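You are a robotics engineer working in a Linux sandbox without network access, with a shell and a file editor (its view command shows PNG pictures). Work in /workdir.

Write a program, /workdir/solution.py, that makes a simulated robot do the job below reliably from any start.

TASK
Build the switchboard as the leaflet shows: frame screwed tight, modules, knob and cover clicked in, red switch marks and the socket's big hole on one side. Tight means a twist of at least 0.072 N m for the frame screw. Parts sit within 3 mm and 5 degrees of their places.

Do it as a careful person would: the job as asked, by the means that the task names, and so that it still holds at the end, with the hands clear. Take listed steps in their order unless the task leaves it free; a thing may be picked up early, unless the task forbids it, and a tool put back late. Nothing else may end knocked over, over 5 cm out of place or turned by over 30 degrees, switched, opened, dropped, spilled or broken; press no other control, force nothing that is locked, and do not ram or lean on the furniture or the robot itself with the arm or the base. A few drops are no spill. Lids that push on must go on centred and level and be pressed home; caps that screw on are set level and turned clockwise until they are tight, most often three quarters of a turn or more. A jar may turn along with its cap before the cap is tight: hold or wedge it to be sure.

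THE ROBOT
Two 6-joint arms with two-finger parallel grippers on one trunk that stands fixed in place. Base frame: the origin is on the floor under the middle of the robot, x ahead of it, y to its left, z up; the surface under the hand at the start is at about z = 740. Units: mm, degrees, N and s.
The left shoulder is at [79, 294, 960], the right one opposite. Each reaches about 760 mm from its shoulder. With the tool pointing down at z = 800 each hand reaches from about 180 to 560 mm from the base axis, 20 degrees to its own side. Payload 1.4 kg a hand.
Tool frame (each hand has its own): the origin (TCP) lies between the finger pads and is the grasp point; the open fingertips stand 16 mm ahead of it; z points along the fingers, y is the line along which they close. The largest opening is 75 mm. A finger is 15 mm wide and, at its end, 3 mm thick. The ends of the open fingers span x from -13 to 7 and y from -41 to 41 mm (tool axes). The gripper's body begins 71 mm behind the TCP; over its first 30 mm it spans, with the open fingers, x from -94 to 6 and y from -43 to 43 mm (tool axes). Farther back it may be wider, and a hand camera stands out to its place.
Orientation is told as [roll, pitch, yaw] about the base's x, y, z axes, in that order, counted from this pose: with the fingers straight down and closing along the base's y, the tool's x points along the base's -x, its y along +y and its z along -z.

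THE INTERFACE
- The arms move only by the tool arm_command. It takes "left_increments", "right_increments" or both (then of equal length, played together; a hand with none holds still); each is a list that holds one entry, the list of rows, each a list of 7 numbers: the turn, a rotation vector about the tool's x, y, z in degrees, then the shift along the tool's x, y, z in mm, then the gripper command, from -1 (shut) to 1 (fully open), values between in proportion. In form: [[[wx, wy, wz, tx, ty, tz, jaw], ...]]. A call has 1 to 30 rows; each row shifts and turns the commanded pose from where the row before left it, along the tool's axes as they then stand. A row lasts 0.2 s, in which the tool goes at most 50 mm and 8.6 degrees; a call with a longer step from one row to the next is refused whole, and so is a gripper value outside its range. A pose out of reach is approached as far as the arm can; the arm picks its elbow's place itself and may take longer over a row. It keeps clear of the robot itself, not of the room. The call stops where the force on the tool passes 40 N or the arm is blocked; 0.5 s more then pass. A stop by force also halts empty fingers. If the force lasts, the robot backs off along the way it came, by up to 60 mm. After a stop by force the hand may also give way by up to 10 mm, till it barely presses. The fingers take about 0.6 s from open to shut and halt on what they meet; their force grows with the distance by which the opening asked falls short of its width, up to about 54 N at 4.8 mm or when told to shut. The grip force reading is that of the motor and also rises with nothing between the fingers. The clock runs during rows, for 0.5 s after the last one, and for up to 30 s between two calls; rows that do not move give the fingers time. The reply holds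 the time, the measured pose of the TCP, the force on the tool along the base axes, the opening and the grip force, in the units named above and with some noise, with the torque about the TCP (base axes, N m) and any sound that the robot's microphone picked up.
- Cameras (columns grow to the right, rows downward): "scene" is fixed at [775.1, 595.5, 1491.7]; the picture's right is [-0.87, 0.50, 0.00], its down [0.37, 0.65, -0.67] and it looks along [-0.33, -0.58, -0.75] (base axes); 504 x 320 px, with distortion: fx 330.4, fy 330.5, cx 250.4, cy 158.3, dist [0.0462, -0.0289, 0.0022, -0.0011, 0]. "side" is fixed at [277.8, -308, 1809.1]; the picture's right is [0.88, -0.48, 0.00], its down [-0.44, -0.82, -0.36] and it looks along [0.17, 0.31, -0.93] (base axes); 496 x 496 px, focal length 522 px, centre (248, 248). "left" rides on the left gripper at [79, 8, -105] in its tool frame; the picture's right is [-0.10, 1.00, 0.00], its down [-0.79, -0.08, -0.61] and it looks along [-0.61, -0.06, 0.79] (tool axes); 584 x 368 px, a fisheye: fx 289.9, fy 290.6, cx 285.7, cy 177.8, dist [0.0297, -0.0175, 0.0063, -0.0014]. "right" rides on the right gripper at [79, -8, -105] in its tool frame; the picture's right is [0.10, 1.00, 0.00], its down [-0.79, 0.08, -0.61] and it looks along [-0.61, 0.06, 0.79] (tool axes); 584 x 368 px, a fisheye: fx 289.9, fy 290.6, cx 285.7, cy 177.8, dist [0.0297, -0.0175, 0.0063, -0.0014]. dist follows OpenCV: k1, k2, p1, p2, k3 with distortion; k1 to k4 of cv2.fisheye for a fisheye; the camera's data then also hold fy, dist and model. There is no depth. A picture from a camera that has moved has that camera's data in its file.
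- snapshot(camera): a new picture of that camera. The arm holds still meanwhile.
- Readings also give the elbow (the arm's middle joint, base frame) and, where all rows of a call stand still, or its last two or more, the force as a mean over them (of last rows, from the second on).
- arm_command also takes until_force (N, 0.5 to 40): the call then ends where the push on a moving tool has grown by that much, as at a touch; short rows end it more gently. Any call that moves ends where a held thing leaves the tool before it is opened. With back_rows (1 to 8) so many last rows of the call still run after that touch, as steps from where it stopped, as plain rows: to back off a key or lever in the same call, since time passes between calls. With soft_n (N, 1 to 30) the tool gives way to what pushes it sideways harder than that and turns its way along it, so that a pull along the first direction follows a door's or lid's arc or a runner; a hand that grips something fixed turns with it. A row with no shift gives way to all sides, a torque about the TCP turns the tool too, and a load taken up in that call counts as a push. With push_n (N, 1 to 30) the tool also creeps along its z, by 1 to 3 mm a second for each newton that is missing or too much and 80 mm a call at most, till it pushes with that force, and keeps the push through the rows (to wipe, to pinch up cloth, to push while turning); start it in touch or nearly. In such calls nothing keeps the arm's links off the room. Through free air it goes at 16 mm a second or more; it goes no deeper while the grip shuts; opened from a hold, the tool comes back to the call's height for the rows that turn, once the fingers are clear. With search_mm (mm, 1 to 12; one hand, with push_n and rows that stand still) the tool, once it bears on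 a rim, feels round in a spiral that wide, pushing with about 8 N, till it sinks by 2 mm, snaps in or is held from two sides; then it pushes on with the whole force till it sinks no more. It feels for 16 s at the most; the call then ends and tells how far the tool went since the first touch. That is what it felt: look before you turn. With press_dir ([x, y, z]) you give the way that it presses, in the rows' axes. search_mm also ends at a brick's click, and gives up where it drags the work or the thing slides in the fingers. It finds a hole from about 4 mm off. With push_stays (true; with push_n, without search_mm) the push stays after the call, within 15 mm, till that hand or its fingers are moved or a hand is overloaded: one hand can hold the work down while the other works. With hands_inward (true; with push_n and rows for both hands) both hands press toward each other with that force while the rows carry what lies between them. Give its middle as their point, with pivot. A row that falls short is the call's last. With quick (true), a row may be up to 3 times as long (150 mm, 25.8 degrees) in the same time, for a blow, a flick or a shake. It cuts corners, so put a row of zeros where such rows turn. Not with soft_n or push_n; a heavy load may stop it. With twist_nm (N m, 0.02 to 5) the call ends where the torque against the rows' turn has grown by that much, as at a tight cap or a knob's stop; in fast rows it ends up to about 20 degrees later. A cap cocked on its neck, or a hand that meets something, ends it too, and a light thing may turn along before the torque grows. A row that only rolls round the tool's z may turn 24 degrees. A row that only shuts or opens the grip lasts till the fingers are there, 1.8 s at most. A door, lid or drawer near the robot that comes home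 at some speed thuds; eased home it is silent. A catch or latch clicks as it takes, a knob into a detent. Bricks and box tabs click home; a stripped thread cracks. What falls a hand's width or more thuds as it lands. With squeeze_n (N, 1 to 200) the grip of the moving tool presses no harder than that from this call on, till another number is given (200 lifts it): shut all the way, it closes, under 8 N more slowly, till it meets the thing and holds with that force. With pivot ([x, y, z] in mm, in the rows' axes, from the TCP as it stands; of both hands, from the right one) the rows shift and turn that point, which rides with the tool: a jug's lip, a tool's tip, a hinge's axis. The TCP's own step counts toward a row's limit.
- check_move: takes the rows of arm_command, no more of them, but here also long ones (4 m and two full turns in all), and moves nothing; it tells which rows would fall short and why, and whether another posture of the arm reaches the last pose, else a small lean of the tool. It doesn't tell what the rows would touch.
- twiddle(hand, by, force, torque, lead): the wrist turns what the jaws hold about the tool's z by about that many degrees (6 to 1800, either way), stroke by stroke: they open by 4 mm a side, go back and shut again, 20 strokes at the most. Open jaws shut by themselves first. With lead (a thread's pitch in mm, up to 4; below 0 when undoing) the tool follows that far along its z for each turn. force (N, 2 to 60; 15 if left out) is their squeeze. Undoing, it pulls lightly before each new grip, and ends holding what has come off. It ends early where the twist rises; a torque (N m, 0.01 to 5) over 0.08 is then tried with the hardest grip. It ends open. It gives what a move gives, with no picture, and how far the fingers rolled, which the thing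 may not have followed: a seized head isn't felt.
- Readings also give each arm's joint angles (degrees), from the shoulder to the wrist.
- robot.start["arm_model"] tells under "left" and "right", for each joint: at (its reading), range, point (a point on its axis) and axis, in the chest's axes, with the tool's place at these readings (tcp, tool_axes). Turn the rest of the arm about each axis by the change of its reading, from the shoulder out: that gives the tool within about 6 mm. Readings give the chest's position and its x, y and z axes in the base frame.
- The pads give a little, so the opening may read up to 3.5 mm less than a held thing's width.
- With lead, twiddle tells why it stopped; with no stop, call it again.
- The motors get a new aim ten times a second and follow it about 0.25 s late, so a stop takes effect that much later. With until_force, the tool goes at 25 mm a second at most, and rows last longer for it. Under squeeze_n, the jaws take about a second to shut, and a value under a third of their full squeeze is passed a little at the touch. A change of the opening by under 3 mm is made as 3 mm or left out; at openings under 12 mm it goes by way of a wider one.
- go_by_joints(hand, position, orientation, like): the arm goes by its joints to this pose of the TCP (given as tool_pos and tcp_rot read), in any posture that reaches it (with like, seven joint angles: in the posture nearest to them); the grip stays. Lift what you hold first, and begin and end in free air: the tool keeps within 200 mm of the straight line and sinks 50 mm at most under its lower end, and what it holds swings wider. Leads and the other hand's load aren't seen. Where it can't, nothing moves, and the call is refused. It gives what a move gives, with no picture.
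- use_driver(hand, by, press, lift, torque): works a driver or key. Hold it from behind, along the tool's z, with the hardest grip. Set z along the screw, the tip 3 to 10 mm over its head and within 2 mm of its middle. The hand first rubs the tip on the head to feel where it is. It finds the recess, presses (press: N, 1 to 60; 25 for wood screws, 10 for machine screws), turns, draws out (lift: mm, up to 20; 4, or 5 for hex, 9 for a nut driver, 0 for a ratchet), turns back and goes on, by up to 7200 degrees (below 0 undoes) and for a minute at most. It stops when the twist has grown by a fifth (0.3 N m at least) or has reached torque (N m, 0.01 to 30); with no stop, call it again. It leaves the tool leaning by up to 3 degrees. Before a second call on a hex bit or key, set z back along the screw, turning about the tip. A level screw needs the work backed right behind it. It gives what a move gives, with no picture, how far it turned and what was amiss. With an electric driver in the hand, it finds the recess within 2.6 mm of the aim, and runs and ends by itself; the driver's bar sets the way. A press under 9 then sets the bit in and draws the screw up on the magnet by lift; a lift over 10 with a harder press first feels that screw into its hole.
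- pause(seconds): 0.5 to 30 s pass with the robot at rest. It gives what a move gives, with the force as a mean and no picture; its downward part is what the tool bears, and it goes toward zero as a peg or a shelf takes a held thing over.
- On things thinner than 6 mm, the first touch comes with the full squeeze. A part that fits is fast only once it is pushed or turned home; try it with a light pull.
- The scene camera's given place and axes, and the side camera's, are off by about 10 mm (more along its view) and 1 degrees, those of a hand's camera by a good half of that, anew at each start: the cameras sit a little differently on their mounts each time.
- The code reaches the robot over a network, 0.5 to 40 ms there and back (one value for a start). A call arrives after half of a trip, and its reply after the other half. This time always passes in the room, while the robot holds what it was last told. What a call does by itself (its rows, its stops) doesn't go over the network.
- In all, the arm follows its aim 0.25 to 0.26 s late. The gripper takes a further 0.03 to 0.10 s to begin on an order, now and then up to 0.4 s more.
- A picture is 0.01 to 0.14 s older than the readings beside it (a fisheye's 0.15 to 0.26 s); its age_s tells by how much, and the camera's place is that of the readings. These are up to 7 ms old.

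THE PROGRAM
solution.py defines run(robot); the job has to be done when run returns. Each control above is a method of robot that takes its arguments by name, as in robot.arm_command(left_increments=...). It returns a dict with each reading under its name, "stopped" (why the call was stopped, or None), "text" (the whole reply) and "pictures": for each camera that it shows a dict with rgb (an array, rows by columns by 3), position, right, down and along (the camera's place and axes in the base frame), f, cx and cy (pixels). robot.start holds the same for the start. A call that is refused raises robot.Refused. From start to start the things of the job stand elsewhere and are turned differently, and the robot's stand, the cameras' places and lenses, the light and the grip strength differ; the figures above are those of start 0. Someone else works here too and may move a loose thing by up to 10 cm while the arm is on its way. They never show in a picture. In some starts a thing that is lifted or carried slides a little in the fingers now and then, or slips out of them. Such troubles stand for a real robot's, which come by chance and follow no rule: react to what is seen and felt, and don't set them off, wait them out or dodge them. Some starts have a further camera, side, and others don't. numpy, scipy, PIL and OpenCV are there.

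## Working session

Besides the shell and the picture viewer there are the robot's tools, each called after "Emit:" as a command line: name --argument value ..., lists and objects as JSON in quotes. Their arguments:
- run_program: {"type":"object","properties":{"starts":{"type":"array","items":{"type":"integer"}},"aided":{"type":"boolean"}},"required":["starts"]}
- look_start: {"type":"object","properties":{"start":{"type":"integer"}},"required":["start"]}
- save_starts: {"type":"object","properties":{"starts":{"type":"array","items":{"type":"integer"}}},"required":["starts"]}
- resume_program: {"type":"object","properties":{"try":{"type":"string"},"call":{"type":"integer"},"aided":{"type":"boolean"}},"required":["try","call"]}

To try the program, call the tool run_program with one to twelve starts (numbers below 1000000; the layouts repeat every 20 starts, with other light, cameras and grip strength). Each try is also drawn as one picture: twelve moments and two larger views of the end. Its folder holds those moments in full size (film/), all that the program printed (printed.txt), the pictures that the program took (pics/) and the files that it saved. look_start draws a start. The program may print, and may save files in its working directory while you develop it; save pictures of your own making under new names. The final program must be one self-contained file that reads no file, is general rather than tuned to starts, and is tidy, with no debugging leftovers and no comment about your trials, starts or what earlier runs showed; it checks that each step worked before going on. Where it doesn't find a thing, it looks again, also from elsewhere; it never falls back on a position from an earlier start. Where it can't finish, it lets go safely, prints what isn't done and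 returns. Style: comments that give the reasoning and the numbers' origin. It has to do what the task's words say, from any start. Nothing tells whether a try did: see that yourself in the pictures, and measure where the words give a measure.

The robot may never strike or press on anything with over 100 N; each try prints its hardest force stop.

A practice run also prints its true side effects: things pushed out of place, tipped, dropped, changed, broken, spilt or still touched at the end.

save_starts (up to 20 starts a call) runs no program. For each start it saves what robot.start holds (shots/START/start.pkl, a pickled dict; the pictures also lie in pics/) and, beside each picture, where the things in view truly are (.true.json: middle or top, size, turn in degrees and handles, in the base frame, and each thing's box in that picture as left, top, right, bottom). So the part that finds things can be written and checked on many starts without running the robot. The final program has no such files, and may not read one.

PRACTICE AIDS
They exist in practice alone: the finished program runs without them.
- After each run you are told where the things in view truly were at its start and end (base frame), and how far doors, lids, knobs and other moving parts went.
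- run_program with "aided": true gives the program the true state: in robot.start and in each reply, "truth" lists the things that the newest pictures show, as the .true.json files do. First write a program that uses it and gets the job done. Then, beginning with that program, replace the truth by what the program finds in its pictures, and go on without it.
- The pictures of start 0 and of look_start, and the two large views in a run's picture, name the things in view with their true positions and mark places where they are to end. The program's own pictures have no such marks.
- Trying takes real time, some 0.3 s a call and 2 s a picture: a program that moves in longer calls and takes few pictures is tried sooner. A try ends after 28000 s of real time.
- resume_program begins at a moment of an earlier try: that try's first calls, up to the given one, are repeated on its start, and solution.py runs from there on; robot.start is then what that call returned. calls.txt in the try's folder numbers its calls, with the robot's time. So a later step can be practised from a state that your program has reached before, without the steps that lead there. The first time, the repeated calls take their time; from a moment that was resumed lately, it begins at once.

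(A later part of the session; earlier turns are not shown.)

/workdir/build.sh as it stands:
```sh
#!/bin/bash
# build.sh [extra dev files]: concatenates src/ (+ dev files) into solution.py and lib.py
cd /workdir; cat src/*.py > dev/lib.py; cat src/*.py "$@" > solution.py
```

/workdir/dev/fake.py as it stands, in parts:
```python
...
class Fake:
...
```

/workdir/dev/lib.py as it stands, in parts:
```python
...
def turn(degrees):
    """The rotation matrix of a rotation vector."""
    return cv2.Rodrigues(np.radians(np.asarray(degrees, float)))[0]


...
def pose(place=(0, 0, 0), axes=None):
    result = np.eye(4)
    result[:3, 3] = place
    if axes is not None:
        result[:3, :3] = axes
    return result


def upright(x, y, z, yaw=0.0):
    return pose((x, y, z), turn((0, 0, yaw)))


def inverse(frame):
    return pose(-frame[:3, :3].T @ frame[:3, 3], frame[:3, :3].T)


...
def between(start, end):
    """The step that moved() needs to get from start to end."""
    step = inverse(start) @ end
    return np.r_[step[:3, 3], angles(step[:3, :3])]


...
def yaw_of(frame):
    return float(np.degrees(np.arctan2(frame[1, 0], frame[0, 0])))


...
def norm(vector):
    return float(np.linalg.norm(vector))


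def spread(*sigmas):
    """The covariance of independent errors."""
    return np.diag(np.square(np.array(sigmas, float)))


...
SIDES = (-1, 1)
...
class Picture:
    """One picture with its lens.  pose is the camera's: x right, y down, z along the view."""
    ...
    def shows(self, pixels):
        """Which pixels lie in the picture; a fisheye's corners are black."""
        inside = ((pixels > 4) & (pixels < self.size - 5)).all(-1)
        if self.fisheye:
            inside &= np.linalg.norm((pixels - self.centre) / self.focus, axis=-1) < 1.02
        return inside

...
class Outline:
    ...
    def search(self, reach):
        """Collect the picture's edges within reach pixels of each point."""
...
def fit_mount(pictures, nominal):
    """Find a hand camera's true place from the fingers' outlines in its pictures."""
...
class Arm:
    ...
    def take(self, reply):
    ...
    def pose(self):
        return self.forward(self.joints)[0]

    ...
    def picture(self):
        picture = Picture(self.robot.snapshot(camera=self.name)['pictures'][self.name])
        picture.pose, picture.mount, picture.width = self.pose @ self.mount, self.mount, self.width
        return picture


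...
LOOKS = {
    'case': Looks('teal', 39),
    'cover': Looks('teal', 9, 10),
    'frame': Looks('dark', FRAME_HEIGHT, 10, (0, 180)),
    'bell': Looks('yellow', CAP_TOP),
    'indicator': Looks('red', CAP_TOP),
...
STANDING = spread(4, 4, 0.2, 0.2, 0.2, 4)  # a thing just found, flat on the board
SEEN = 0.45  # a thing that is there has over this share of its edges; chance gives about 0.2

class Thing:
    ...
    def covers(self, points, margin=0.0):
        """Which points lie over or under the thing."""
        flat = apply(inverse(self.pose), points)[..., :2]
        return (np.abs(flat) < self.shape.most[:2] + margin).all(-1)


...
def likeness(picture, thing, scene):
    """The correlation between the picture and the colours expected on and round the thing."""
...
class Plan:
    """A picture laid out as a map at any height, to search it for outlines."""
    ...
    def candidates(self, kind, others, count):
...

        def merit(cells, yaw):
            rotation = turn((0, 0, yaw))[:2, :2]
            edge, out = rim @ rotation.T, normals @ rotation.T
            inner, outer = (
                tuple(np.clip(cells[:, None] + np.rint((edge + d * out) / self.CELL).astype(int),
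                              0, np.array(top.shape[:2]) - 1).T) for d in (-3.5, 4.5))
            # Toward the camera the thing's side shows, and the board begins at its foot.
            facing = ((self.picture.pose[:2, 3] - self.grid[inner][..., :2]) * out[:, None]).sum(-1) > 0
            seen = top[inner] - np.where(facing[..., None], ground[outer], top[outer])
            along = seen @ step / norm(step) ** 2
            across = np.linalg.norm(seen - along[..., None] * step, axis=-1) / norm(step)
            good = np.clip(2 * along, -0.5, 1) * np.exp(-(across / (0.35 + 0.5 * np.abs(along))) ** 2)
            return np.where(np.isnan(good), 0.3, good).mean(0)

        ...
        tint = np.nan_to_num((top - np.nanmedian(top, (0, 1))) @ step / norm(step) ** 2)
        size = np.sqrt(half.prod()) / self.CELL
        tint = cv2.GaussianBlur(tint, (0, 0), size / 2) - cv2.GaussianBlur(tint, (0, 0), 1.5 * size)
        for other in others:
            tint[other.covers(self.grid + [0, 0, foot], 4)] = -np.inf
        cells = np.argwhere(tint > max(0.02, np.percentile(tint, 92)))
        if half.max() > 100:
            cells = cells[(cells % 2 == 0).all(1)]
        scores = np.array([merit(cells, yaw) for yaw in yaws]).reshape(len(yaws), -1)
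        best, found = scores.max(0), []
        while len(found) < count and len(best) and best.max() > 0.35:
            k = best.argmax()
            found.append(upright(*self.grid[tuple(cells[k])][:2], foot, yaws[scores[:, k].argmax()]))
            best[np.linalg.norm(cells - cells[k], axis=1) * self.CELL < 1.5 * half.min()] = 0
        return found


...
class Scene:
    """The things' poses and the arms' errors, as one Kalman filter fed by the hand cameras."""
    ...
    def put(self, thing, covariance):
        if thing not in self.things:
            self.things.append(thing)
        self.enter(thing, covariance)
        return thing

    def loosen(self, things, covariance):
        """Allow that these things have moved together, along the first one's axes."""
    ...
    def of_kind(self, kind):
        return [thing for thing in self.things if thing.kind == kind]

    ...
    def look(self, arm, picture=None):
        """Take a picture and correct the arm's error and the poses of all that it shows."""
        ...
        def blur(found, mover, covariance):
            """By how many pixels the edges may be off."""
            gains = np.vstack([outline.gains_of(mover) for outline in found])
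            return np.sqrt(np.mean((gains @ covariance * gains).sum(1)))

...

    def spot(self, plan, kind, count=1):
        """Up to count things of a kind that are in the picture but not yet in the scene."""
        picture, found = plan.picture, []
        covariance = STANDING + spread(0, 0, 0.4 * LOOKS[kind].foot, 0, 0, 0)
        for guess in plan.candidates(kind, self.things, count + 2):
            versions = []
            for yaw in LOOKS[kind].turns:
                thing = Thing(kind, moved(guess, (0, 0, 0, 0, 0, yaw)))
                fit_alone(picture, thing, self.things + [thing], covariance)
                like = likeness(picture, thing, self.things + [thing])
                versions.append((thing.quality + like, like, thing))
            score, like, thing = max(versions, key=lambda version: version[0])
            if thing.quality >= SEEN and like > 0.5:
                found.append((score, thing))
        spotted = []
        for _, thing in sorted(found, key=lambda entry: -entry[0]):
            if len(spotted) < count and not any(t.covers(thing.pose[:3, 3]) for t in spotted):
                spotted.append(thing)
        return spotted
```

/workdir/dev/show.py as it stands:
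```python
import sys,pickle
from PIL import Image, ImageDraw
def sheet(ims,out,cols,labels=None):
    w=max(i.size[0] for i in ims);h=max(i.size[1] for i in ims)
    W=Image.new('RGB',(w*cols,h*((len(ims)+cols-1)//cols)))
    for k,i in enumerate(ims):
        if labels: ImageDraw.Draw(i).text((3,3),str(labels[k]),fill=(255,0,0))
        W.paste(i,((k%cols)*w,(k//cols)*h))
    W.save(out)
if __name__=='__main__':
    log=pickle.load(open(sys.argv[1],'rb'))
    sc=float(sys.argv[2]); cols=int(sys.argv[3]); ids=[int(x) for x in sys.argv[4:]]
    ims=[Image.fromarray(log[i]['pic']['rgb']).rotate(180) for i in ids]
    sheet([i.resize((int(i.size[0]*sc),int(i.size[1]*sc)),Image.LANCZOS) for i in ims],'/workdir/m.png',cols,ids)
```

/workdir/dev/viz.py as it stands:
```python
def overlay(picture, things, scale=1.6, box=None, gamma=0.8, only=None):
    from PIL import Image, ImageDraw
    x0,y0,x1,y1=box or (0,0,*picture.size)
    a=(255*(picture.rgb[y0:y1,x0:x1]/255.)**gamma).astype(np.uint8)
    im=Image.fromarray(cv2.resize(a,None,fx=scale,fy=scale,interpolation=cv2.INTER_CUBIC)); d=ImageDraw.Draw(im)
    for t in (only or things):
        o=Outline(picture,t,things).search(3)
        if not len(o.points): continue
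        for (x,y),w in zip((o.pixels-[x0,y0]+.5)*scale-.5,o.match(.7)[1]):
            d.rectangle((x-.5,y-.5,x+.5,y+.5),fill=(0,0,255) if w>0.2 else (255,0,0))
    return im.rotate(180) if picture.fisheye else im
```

Emit:
run_program --starts '[0,2,5,10,13,17]' --aided true

```text
start 0: the program ran to its end; ended at 24 s after 26 calls; force stops 0; side effects: none; picture: runs/010_start0/film.png
truly, at the start (base frame, mm): module frame middle [575.0, -75.0, 763.0], turned -90.0 degrees; fuse module middle [460.0, 145.0, 765.0], turned -90.0 degrees; indicator module middle [460.0, 265.0, 765.0], turned -90.0 degrees; switch module middle [550.0, 145.0, 765.0], turned -90.0 degrees; switch module middle [550.0, 205.0, 765.0], turned -90.0 degrees; switch module middle [550.0, 265.0, 765.0], turned -90.0 degrees; switch module middle [640.0, 205.0, 765.0], turned -90.0 degrees; bell module middle [460.0, 205.0, 765.0], turned -90.0 degrees; dimmer module middle [460.0, -310.0, 768.0], turned -90.0 degrees; socket module middle [460.0, -395.0, 763.0], turned -90.0 degrees; dimmer knob middle [545.0, -310.0, 756.0], turned -90.0 degrees; cover plate middle [680.0, -75.0, 763.0], turned -90.0 degrees; switchboard case middle [470.0, -75.0, 768.0], turned -90.0 degrees; yellow t-shirt middle [549.0, 492.0, 772.0], its own corners (two of the hem, then the upper outer ends) [[545.0, 571.0, 741.0], [553.0, 499.0, 741.0], [451.0, 443.0, 741.0], [626.0, 547.0, 741.0]], the middle of its top edge [526.0, 408.0, 745.0], 20% lying open; switchboard board middle [570.0, -75.0, 749.0], turned -90.0 degrees
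truly, at the end (base frame, mm): module frame middle [575.0, -75.0, 763.0], turned -90.0 degrees; frame screw middle [625.0, -305.0, 759.0], turned -90.0 degrees; frame screw middle [625.0, -345.0, 759.0], turned -90.0 degrees; fuse module middle [460.0, 145.0, 765.0], turned -90.0 degrees; indicator module middle [460.0, 265.0, 765.0], turned -90.0 degrees; switch module middle [550.0, 145.0, 765.0], turned -90.0 degrees; switch module middle [550.0, 205.0, 765.0], turned -90.0 degrees; switch module middle [550.0, 265.0, 765.0], turned -90.0 degrees; switch module middle [640.0, 205.0, 765.0], turned -90.0 degrees; bell module middle [460.0, 205.0, 765.0], turned -90.0 degrees; dimmer module middle [460.0, -310.0, 768.0], turned -90.0 degrees; socket module middle [460.0, -395.0, 763.0], turned -90.0 degrees; dimmer knob middle [545.0, -310.0, 756.0], turned -90.0 degrees; cover plate middle [680.0, -75.0, 763.0], turned -90.0 degrees; yellow t-shirt middle [549.0, 492.0, 772.0], its own corners (two of the hem, then the upper outer ends) [[545.0, 571.0, 741.0], [553.0, 499.0, 741.0], [451.0, 443.0, 741.0], [626.0, 547.0, 741.0]], the middle of its top edge [526.0, 408.0, 745.0], 20% lying open; switchboard leaflet middle [858.0, 145.0, 873.0], turned -90.0 degrees

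start 2: the program ran to its end; ended at 23 s after 26 calls; force stops 0; side effects: none; picture: runs/010_start2/film.png
truly, at the start (base frame, mm): module frame middle [575.0, -75.0, 763.0], turned -90.0 degrees; fuse module middle [460.0, 145.0, 765.0], turned -90.0 degrees; indicator module middle [460.0, 265.0, 765.0], turned -90.0 degrees; switch module middle [550.0, 145.0, 765.0], turned -90.0 degrees; switch module middle [550.0, 205.0, 765.0], turned -90.0 degrees; switch module middle [550.0, 265.0, 765.0], turned -90.0 degrees; switch module middle [640.0, 205.0, 765.0], turned -90.0 degrees; bell module middle [460.0, 205.0, 765.0], turned -90.0 degrees; dimmer module middle [460.0, -310.0, 768.0], turned -90.0 degrees; socket module middle [460.0, -395.0, 763.0], turned -90.0 degrees; dimmer knob middle [545.0, -310.0, 756.0], turned -90.0 degrees; cover plate middle [680.0, -75.0, 763.0], turned -90.0 degrees; yellow t-shirt middle [549.0, 492.0, 772.0], its own corners (two of the hem, then the upper outer ends) [[545.0, 571.0, 741.0], [553.0, 499.0, 741.0], [451.0, 443.0, 741.0], [626.0, 547.0, 741.0]], the middle of its top edge [526.0, 408.0, 745.0], 20% lying open
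truly, at the end (base frame, mm): module frame middle [575.0, -75.0, 763.0], turned -90.0 degrees; frame screw middle [625.0, -305.0, 759.0], turned -90.0 degrees; frame screw middle [625.0, -345.0, 759.0], turned -90.0 degrees; fuse module middle [460.0, 145.0, 765.0], turned -90.0 degrees; indicator module middle [460.0, 265.0, 765.0], turned -90.0 degrees; switch module middle [550.0, 145.0, 765.0], turned -90.0 degrees; switch module middle [550.0, 205.0, 765.0], turned -90.0 degrees; switch module middle [550.0, 265.0, 765.0], turned -90.0 degrees; switch module middle [640.0, 205.0, 765.0], turned -90.0 degrees; bell module middle [460.0, 205.0, 765.0], turned -90.0 degrees; dimmer module middle [460.0, -310.0, 768.0], turned -90.0 degrees; socket module middle [460.0, -395.0, 763.0], turned -90.0 degrees; dimmer knob middle [545.0, -310.0, 756.0], turned -90.0 degrees; cover plate middle [680.0, -75.0, 763.0], turned -90.0 degrees; yellow t-shirt middle [549.0, 492.0, 772.0], its own corners (two of the hem, then the upper outer ends) [[545.0, 571.0, 741.0], [553.0, 499.0, 741.0], [451.0, 443.0, 741.0], [626.0, 547.0, 741.0]], the middle of its top edge [526.0, 408.0, 745.0], 20% lying open; switchboard leaflet middle [861.0, 163.0, 873.0], turned -88.0 degrees

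start 5: the program ran to its end; ended at 22 s after 26 calls; force stops 0; side effects: none; picture: runs/010_start5/film.png
truly, at the start (base frame, mm): module frame middle [575.0, -75.0, 763.0], turned -90.0 degrees; fuse module middle [460.0, 145.0, 765.0], turned -90.0 degrees; indicator module middle [460.0, 265.0, 765.0], turned -90.0 degrees; switch module middle [550.0, 145.0, 765.0], turned -90.0 degrees; switch module middle [550.0, 205.0, 765.0], turned -90.0 degrees; switch module middle [550.0, 265.0, 765.0], turned -90.0 degrees; switch module middle [640.0, 205.0, 765.0], turned -90.0 degrees; bell module middle [460.0, 205.0, 765.0], turned -90.0 degrees; dimmer module middle [460.0, -310.0, 768.0], turned -90.0 degrees; socket module middle [460.0, -395.0, 763.0], turned -90.0 degrees; dimmer knob middle [545.0, -310.0, 756.0], turned -90.0 degrees; cover plate middle [680.0, -75.0, 763.0], turned -90.0 degrees; switchboard case middle [470.0, -75.0, 768.0], turned -90.0 degrees; switchboard board middle [570.0, -75.0, 749.0], turned -90.0 degrees; yellow t-shirt middle [549.0, 492.0, 772.0], its own corners (two of the hem, then the upper outer ends) [[545.0, 571.0, 741.0], [553.0, 499.0, 741.0], [451.0, 443.0, 741.0], [626.0, 547.0, 741.0]], the middle of its top edge [526.0, 408.0, 745.0], 20% lying open
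truly, at the end (base frame, mm): module frame middle [575.0, -75.0, 763.0], turned -90.0 degrees; frame screw middle [625.0, -305.0, 759.0], turned -90.0 degrees; frame screw middle [625.0, -345.0, 759.0], turned -90.0 degrees; fuse module middle [460.0, 145.0, 765.0], turned -90.0 degrees; indicator module middle [460.0, 265.0, 765.0], turned -90.0 degrees; switch module middle [550.0, 145.0, 765.0], turned -90.0 degrees; switch module middle [550.0, 205.0, 765.0], turned -90.0 degrees; switch module middle [550.0, 265.0, 765.0], turned -90.0 degrees; switch module middle [640.0, 205.0, 765.0], turned -90.0 degrees; bell module middle [460.0, 205.0, 765.0], turned -90.0 degrees; dimmer module middle [460.0, -310.0, 768.0], turned -90.0 degrees; socket module middle [460.0, -395.0, 763.0], turned -90.0 degrees; dimmer knob middle [545.0, -310.0, 756.0], turned -90.0 degrees; cover plate middle [680.0, -75.0, 763.0], turned -90.0 degrees; yellow t-shirt middle [549.0, 492.0, 772.0], its own corners (two of the hem, then the upper outer ends) [[545.0, 571.0, 741.0], [553.0, 499.0, 741.0], [451.0, 443.0, 741.0], [626.0, 547.0, 741.0]], the middle of its top edge [526.0, 408.0, 745.0], 20% lying open; switchboard board middle [570.0, -75.0, 749.0], turned -90.0 degrees

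start 10: the program ran to its end; ended at 23 s after 26 calls; force stops 0; side effects: none; picture: runs/010_start10/film.png
truly, at the start (base frame, mm): module frame middle [575.0, -75.0, 763.0], turned -90.0 degrees; frame screw middle [625.0, -305.0, 759.0], turned -90.0 degrees; frame screw middle [625.0, -345.0, 759.0], turned -90.0 degrees; fuse module middle [460.0, 145.0, 765.0], turned -90.0 degrees; indicator module middle [460.0, 265.0, 765.0], turned -90.0 degrees; switch module middle [550.0, 145.0, 765.0], turned -90.0 degrees; switch module middle [550.0, 205.0, 765.0], turned -90.0 degrees; switch module middle [550.0, 265.0, 765.0], turned -90.0 degrees; switch module middle [640.0, 205.0, 765.0], turned -90.0 degrees; bell module middle [460.0, 205.0, 765.0], turned -90.0 degrees; dimmer module middle [460.0, -310.0, 768.0], turned -90.0 degrees; socket module middle [460.0, -395.0, 763.0], turned -90.0 degrees; dimmer knob middle [545.0, -310.0, 756.0], turned -90.0 degrees; cover plate middle [680.0, -75.0, 763.0], turned -90.0 degrees; switchboard case middle [470.0, -75.0, 768.0], turned -90.0 degrees; yellow t-shirt middle [549.0, 492.0, 772.0], its own corners (two of the hem, then the upper outer ends) [[545.0, 571.0, 741.0], [553.0, 499.0, 741.0], [451.0, 443.0, 741.0], [626.0, 547.0, 741.0]], the middle of its top edge [526.0, 408.0, 745.0], 20% lying open
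truly, at the end (base frame, mm): module frame middle [575.0, -75.0, 763.0], turned -90.0 degrees; frame screw middle [625.0, -305.0, 759.0], turned -90.0 degrees; frame screw middle [625.0, -345.0, 759.0], turned -90.0 degrees; fuse module middle [460.0, 145.0, 765.0], turned -90.0 degrees; indicator module middle [460.0, 265.0, 765.0], turned -90.0 degrees; switch module middle [550.0, 145.0, 765.0], turned -90.0 degrees; switch module middle [550.0, 205.0, 765.0], turned -90.0 degrees; switch module middle [550.0, 265.0, 765.0], turned -90.0 degrees; switch module middle [640.0, 205.0, 765.0], turned -90.0 degrees; bell module middle [460.0, 205.0, 765.0], turned -90.0 degrees; dimmer module middle [460.0, -310.0, 768.0], turned -90.0 degrees; socket module middle [460.0, -395.0, 763.0], turned -90.0 degrees; dimmer knob middle [545.0, -310.0, 756.0], turned -90.0 degrees; cover plate middle [680.0, -75.0, 763.0], turned -90.0 degrees; yellow t-shirt middle [549.0, 492.0, 772.0], its own corners (two of the hem, then the upper outer ends) [[545.0, 571.0, 741.0], [553.0, 499.0, 741.0], [451.0, 443.0, 741.0], [626.0, 547.0, 741.0]], the middle of its top edge [526.0, 408.0, 745.0], 20% lying open; switchboard leaflet middle [860.0, 161.0, 873.0], turned -88.0 degrees

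start 13: the program ran to its end; ended at 22 s after 26 calls; force stops 0; side effects: none; picture: runs/010_start13/film.png
truly, at the start (base frame, mm): module frame middle [575.0, -75.0, 763.0], turned -90.0 degrees; frame screw middle [625.0, -305.0, 759.0], turned -90.0 degrees; frame screw middle [625.0, -345.0, 759.0], turned -90.0 degrees; fuse module middle [460.0, 145.0, 765.0], turned -90.0 degrees; indicator module middle [460.0, 265.0, 765.0], turned -90.0 degrees; switch module middle [550.0, 145.0, 765.0], turned -90.0 degrees; switch module middle [550.0, 205.0, 765.0], turned -90.0 degrees; switch module middle [550.0, 265.0, 765.0], turned -90.0 degrees; switch module middle [640.0, 205.0, 765.0], turned -90.0 degrees; bell module middle [460.0, 205.0, 765.0], turned -90.0 degrees; dimmer module middle [460.0, -310.0, 768.0], turned -90.0 degrees; socket module middle [460.0, -395.0, 763.0], turned -90.0 degrees; dimmer knob middle [545.0, -310.0, 756.0], turned -90.0 degrees; cover plate middle [680.0, -75.0, 763.0], turned -90.0 degrees; switchboard case middle [470.0, -75.0, 768.0], turned -90.0 degrees; switchboard board middle [570.0, -75.0, 749.0], turned -90.0 degrees
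truly, at the end (base frame, mm): module frame middle [575.0, -75.0, 763.0], turned -90.0 degrees; frame screw middle [625.0, -305.0, 759.0], turned -90.0 degrees; fuse module middle [460.0, 145.0, 765.0], turned -90.0 degrees; indicator module middle [460.0, 265.0, 765.0], turned -90.0 degrees; switch module middle [550.0, 145.0, 765.0], turned -90.0 degrees; switch module middle [550.0, 205.0, 765.0], turned -90.0 degrees; switch module middle [550.0, 265.0, 765.0], turned -90.0 degrees; switch module middle [640.0, 205.0, 765.0], turned -90.0 degrees; bell module middle [460.0, 205.0, 765.0], turned -90.0 degrees; dimmer module middle [460.0, -310.0, 768.0], turned -90.0 degrees; socket module middle [460.0, -395.0, 763.0], turned -90.0 degrees; dimmer knob middle [545.0, -310.0, 756.0], turned -90.0 degrees; cover plate middle [680.0, -75.0, 763.0], turned -90.0 degrees; yellow t-shirt middle [549.0, 492.0, 772.0], its own corners (two of the hem, then the upper outer ends) [[545.0, 571.0, 741.0], [553.0, 499.0, 741.0], [451.0, 443.0, 741.0], [626.0, 547.0, 741.0]], the middle of its top edge [526.0, 408.0, 745.0], 20% lying open; switchboard leaflet middle [860.0, 145.0, 873.0], turned -90.0 degrees; switchboard board middle [570.0, -75.0, 749.0], turned -90.0 degrees

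start 17: the program ran to its end; ended at 22 s after 26 calls; force stops 0; side effects: none; picture: runs/010_start17/film.png
truly, at the start (base frame, mm): module frame middle [575.0, -75.0, 763.0], turned -90.0 degrees; fuse module middle [460.0, 145.0, 765.0], turned -90.0 degrees; indicator module middle [460.0, 265.0, 765.0], turned -90.0 degrees; switch module middle [550.0, 145.0, 765.0], turned -90.0 degrees; switch module middle [550.0, 205.0, 765.0], turned -90.0 degrees; switch module middle [550.0, 265.0, 765.0], turned -90.0 degrees; switch module middle [640.0, 205.0, 765.0], turned -90.0 degrees; bell module middle [460.0, 205.0, 765.0], turned -90.0 degrees; dimmer module middle [460.0, -310.0, 768.0], turned -90.0 degrees; socket module middle [460.0, -395.0, 763.0], turned -90.0 degrees; dimmer knob middle [545.0, -310.0, 756.0], turned -90.0 degrees; cover plate middle [680.0, -75.0, 763.0], turned -90.0 degrees; switchboard case middle [470.0, -75.0, 768.0], turned -90.0 degrees; yellow t-shirt middle [549.0, 492.0, 772.0], its own corners (two of the hem, then the upper outer ends) [[545.0, 571.0, 741.0], [553.0, 499.0, 741.0], [451.0, 443.0, 741.0], [626.0, 547.0, 741.0]], the middle of its top edge [526.0, 408.0, 745.0], 20% lying open; switchboard board middle [570.0, -75.0, 749.0], turned -90.0 degrees
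truly, at the end (base frame, mm): module frame middle [575.0, -75.0, 763.0], turned -90.0 degrees; frame screw middle [625.0, -305.0, 759.0], turned -90.0 degrees; frame screw middle [625.0, -345.0, 759.0], turned -90.0 degrees; fuse module middle [460.0, 145.0, 765.0], turned -90.0 degrees; indicator module middle [460.0, 265.0, 765.0], turned -90.0 degrees; switch module middle [550.0, 145.0, 765.0], turned -90.0 degrees; switch module middle [550.0, 205.0, 765.0], turned -90.0 degrees; switch module middle [550.0, 265.0, 765.0], turned -90.0 degrees; switch module middle [640.0, 205.0, 765.0], turned -90.0 degrees; bell module middle [460.0, 205.0, 765.0], turned -90.0 degrees; dimmer module middle [460.0, -310.0, 768.0], turned -90.0 degrees; socket module middle [460.0, -395.0, 763.0], turned -90.0 degrees; dimmer knob middle [545.0, -310.0, 756.0], turned -90.0 degrees; cover plate middle [680.0, -75.0, 763.0], turned -90.0 degrees; yellow t-shirt middle [549.0, 492.0, 772.0], its own corners (two of the hem, then the upper outer ends) [[545.0, 571.0, 741.0], [553.0, 499.0, 741.0], [451.0, 443.0, 741.0], [626.0, 547.0, 741.0]], the middle of its top edge [526.0, 408.0, 745.0], 20% lying open; switchboard leaflet middle [860.0, 145.0, 873.0], turned -90.0 degrees
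```

```bash
cd /workdir; python3 - <<'E'
s=open('src/50_scene.py').read()
a=s.index("        def merit(cells, yaw):"); b=s.index("        scores = np.array([merit")
s=s[:a]+'''        # Until the camera is known, the map's scale may be off by some percent.
        depth = np.maximum(4, 0.07 * np.abs((rim * normals).sum(1)))[:, None]

        def agreement(seen):
            along = seen @ step / norm(step) ** 2
            across = np.linalg.norm(seen - along[..., None] * step, axis=-1) / norm(step)
            return np.clip(2 * along, -0.5, 1) * np.exp(-(across / (0.35 + 0.5 * np.abs(along))) ** 2)

        def merit(cells, yaw):
            rotation = turn((0, 0, yaw))[:2, :2]
            inner, outer = (
                np.rint((rim + side * depth * normals) @ rotation.T / self.CELL).astype(int)
                for side in SIDES)
            inner, outer = (tuple(np.clip(cells[:, None] + offsets, 0, np.array(top.shape[:2]) - 1).T)
                            for offsets in (inner, outer))
            # Toward the camera the thing's side shows, and the board begins at its foot.
            toward = self.picture.pose[:2, 3] - self.grid[inner][..., :2]
            facing = (toward * (normals @ rotation.T)[:, None]).sum(-1) > 0
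            good = agreement(top[inner] - np.where(facing[..., None], ground[outer], top[outer]))
            return np.where(np.isnan(good), 0.3, good).mean(0)

        # Only places that have more of the thing's colour than their surroundings are tried.
        size = half.min() / self.CELL
        shown = np.isfinite(top[..., :1]).astype(np.float32)
        around = cv2.blur(np.nan_to_num(top), (61, 61)) / (cv2.blur(shown, (61, 61))[..., None] + 1e-6)
        tint = np.nan_to_num(np.maximum(agreement(top - around), 0))
        tint = cv2.GaussianBlur(tint, (0, 0), size if half.max() > 100 else size / 2)
        for other in others:
            tint[other.covers(self.grid + [0, 0, foot], 4)] = 0
        stride = 2 if half.max() > 100 else 1
        tint = tint[::stride, ::stride]
        cells = stride * np.argwhere(tint > max(0.1, np.sort(tint, None)[-5000]))
'''+s[b:]
s+='''    def search(self, arm, picture, wanted):
        """Add the wanted things, a count for each kind, that this picture shows."""
        def missing(kind):
            return wanted.get(kind, 0) - len(self.of_kind(kind))

        if missing('case'):
            # The case comes first: the camera is located by it.  It lies between rails.
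            for case in self.spot(Plan(picture), 'case', rough=True):
                rails = Thing('rails', case.pose)
                self.put(case, spread(0.1, 0.1, 0.1, 0.02, 0.02, 0.02))
                self.put(rails, spread(1, 1, 0.1, 0.1, 0.1, 0.3))
                self.loosen([case, rails], spread(30, 30, 0, 0, 0, 4))
                self.look(arm, picture)
            if missing('case'):
                return
        self.look(arm, picture)
        plan, known = Plan(picture), len(self.things)
        for kind, looks in LOOKS.items():
            for thing in self.spot(plan, kind, missing(kind)) if missing(kind) > 0 else ():
                self.put(thing, spread(5, 5, 0.2 + 0.3 * looks.foot, 0.2, 0.2, 3))
        if len(self.things) > known:
            self.look(arm, picture)


'''
s=s.replace('''    def spot(self, plan, kind, count=1):''','''    def spot(self, plan, kind, count=1, rough=False):''')
s=s.replace('''        covariance = STANDING + spread(0, 0, 0.4 * LOOKS[kind].foot, 0, 0, 0)
''','''        covariance = STANDING + spread(0, 0, 0.4 * LOOKS[kind].foot, 0, 0, 0)
        if rough:  # the camera's own error shows as a raised or tilted thing
            covariance = spread(10, 10, 15, 3, 3, 3)
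''').replace("like > 0.5:","like > LIKE:").replace("SEEN = 0.45","LIKE = 0.35\nSEEN = 0.45")
s=s.replace("        return spotted\n\n\n","        return spotted\n\n")
open('src/50_scene.py','w').write(s)
E
./build.sh; cat > dev/s3.py <<'E'
from fake import *
from lib import *
import time,glob
exec(open('/workdir/dev/viz.py').read())
from show import sheet
np.set_printoptions(precision=1,suppress=True,linewidth=200)
TRUE=[('case',470,-75,748),('rails',470,-75,748),('frame',575,-75,758),('cover',680,-75,758),('fuse',460,145,748),('bell',460,205,748),('indicator',460,265,748),
 ('switch',550,145,748),('switch',550,205,748),('switch',550,265,748),('switch',640,205,748),('dimmer',460,-310,748),('socket',460,-395,748),('knob',545,-310,748),('block',625,-325,748)]
WANT={k:1 for k in LOOKS}; WANT['switch']=4
verbose=len(sys.argv)==2
for s in map(int,sys.argv[1:]):
    F=Fake(s); arms=F.arms; log=pickle.load(open(f'/workdir/runs/010_start{s}/log.pkl','rb'))
    sc=Scene(list(arms.values())); ims=[]
    for a,A in arms.items():
        ps=[]
        for n,r,d in [(a,F.start,F.start['pictures'][a])]+[l for l in log if l[0]==a][:2]:
            P=Picture(d); P.width=r[a+'_grip_width']; ps.append(P)
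        A.mount=fit_mount(ps,A.mount)
    for n,r,d in log:
        A=arms[n]; A.take(r); F.snapshot=lambda camera: dict(pictures={camera:d})
        t0=time.time(); P=A.picture(); old=list(sc.things); before=A.pose
        sc.search(A,P,WANT)
        print(s,n,between(before,A.pose),'%.1fs'%(time.time()-t0),' '.join(f'{t.kind}:{t.quality:.2f}/{likeness(P,t,sc.things):.2f}' for t in sc.things if t not in old), '| q',' '.join(f'{t.quality:.1f}' for t in old) if verbose else '')
        ims.append(overlay(P,sc.things,1.1))
    if sc.things:
        W=upright(470,-75,748)@inverse(sc.things[0].pose); out=[]
        for t in sc.things:
            T=W@t.pose; e=min((T[:3,3]-p for k,*p in TRUE if k==t.kind),key=norm); out.append(f'{t.kind}{e}{yaw_of(T):.0f}')
        print('  ',sc.things[0].pose[:3,3],len(out),' '.join(out))
sheet(ims,'/workdir/m.png',3)
E
cd dev; python3 s3.py 0
```

```text
Traceback (most recent call last):
  File "/workdir/dev/s3.py", line 22, in <module>
    sc.search(A,P,WANT)
    ~~~~~~~~~^^^^^^^^^^
  File "/workdir/dev/lib.py", line 1067, in search
    for thing in self.spot(plan, kind, missing(kind)) if missing(kind) > 0 else ():
                 ~~~~~~~~~^^^^^^^^^^^^^^^^^^^^^^^^^^^
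  File "/workdir/dev/lib.py", line 1037, in spot
    fit_alone(picture, thing, self.things + [thing], covariance)
    ~~~~~~~~~^^^^^^^^^^^^^^^^^^^^^^^^^^^^^^^^^^^^^^^^^^^^^^^^^^^
  File "/workdir/dev/lib.py", line 903, in fit_alone
    outline = Outline(picture, thing, scene).search(reach)
  File "/workdir/dev/lib.py", line 445, in search
    steps, slope = self.picture.slopes(self.pixels, self.normals, reach)
                   ~~~~~~~~~~~~~~~~~~~^^^^^^^^^^^^^^^^^^^^^^^^^^^^^^^^^^
  File "/workdir/dev/lib.py", line 386, in slopes
    colour = sum(sample(self.image, line + k * beside) for k in (-1, 0, 1)) / 3
             ~~~^^^^^^^^^^^^^^^^^^^^^^^^^^^^^^^^^^^^^^^^^^^^^^^^^^^^^^^^^^^
  File "/workdir/dev/lib.py", line 386, in <genexpr>
    colour = sum(sample(self.image, line + k * beside) for k in (-1, 0, 1)) / 3
                 ~~~~~~^^^^^^^^^^^^^^^^^^^^^^^^^^^^^^^
  File "/workdir/dev/lib.py", line 302, in sample
    return values.reshape(pixels.shape[:-1] + (-1,))
           ~~~~~~~~~~~~~~^^^^^^^^^^^^^^^^^^^^^^^^^^^
ValueError: cannot reshape array of size 0 into shape (0,17,newaxis)
```

View /workdir/m.png

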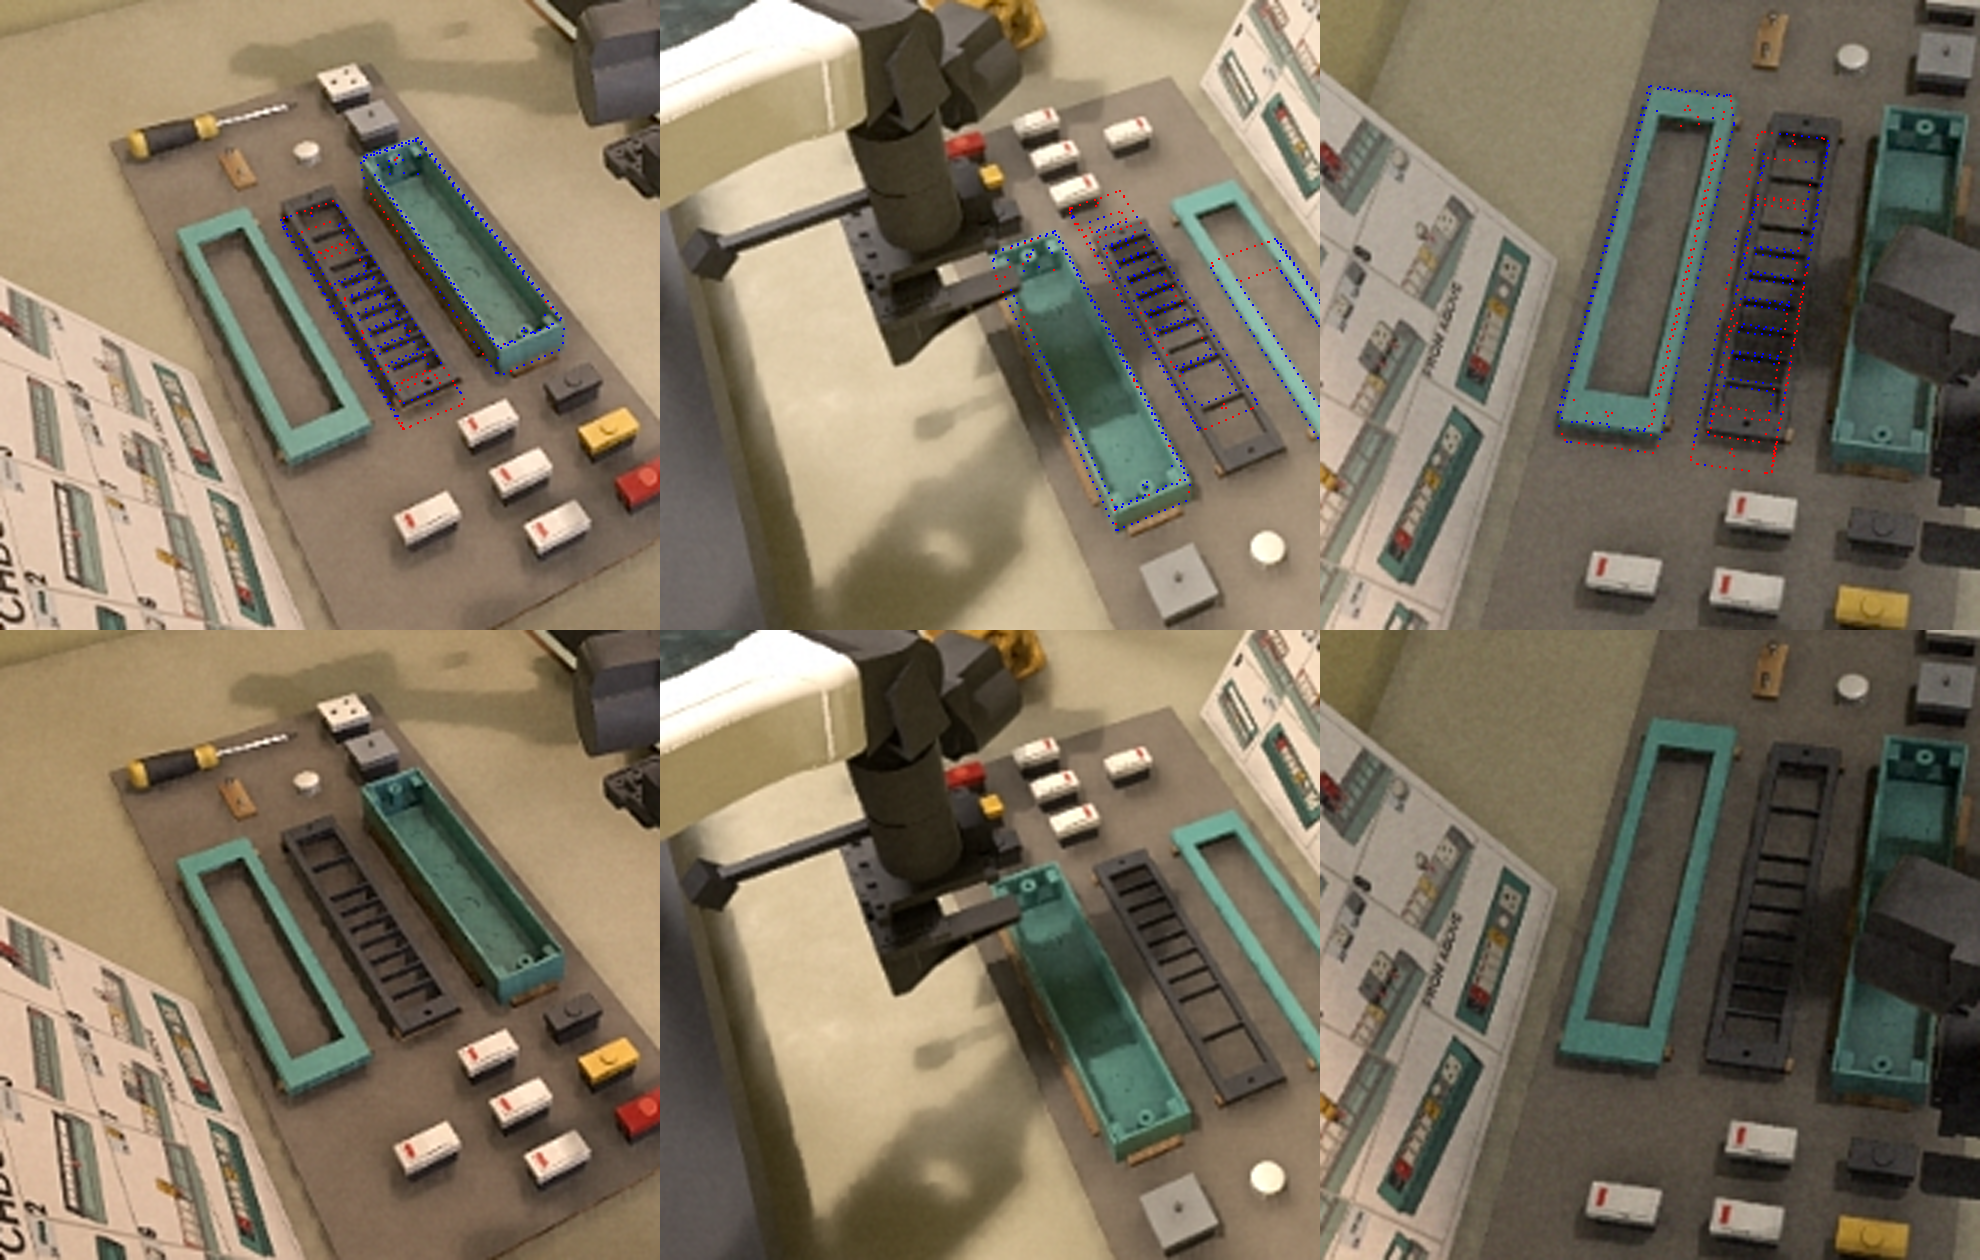

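```bash
cd /workdir; ls; cat build.sh; wc -l src/*.py dev/*.py
```

```text
build.sh
dev
m.png
m_side.png
peek.py
pics
runs
shots
solution.py
src
start0
#!/bin/bash
# build.sh [extra dev files]: concatenates src/ (+ dev files) into solution.py and lib.py
cd /workdir; cat src/*.py > dev/lib.py; cat src/*.py "$@" > solution.py
    82 src/10_base.py
   205 src/20_shapes.py
   278 src/30_pictures.py
   183 src/40_arm.py
   324 src/50_scene.py
    10 dev/a4.py
    16 dev/a5.py
    42 dev/base.py
    43 dev/base2.py
    27 dev/c1.py
    73 dev/d1.py
    30 dev/d2.py
    30 dev/e1.py
     5 dev/f1.py
    24 dev/f2.py
    20 dev/f3.py
    73 dev/f4.py
    26 dev/fake.py
   196 dev/fit.py
    46 dev/kin.py
  1072 dev/lib.py
    13 dev/m1.py
    16 dev/m2.py
    14 dev/mont.py
    20 dev/parts.py
    15 dev/s1.py
    19 dev/s2.py
    30 dev/s3.py
    14 dev/show.py
    28 dev/t1.py
    29 dev/t2.py
    55 dev/t3.py
    28 dev/t4.py
    28 dev/t5.py
    13 dev/t6.py
    89 dev/vis.py
    11 dev/viz.py
    21 dev/w1.py
    20 dev/w2.py
    15 dev/z1.py
    15 dev/zoom.py
  3298 total
```

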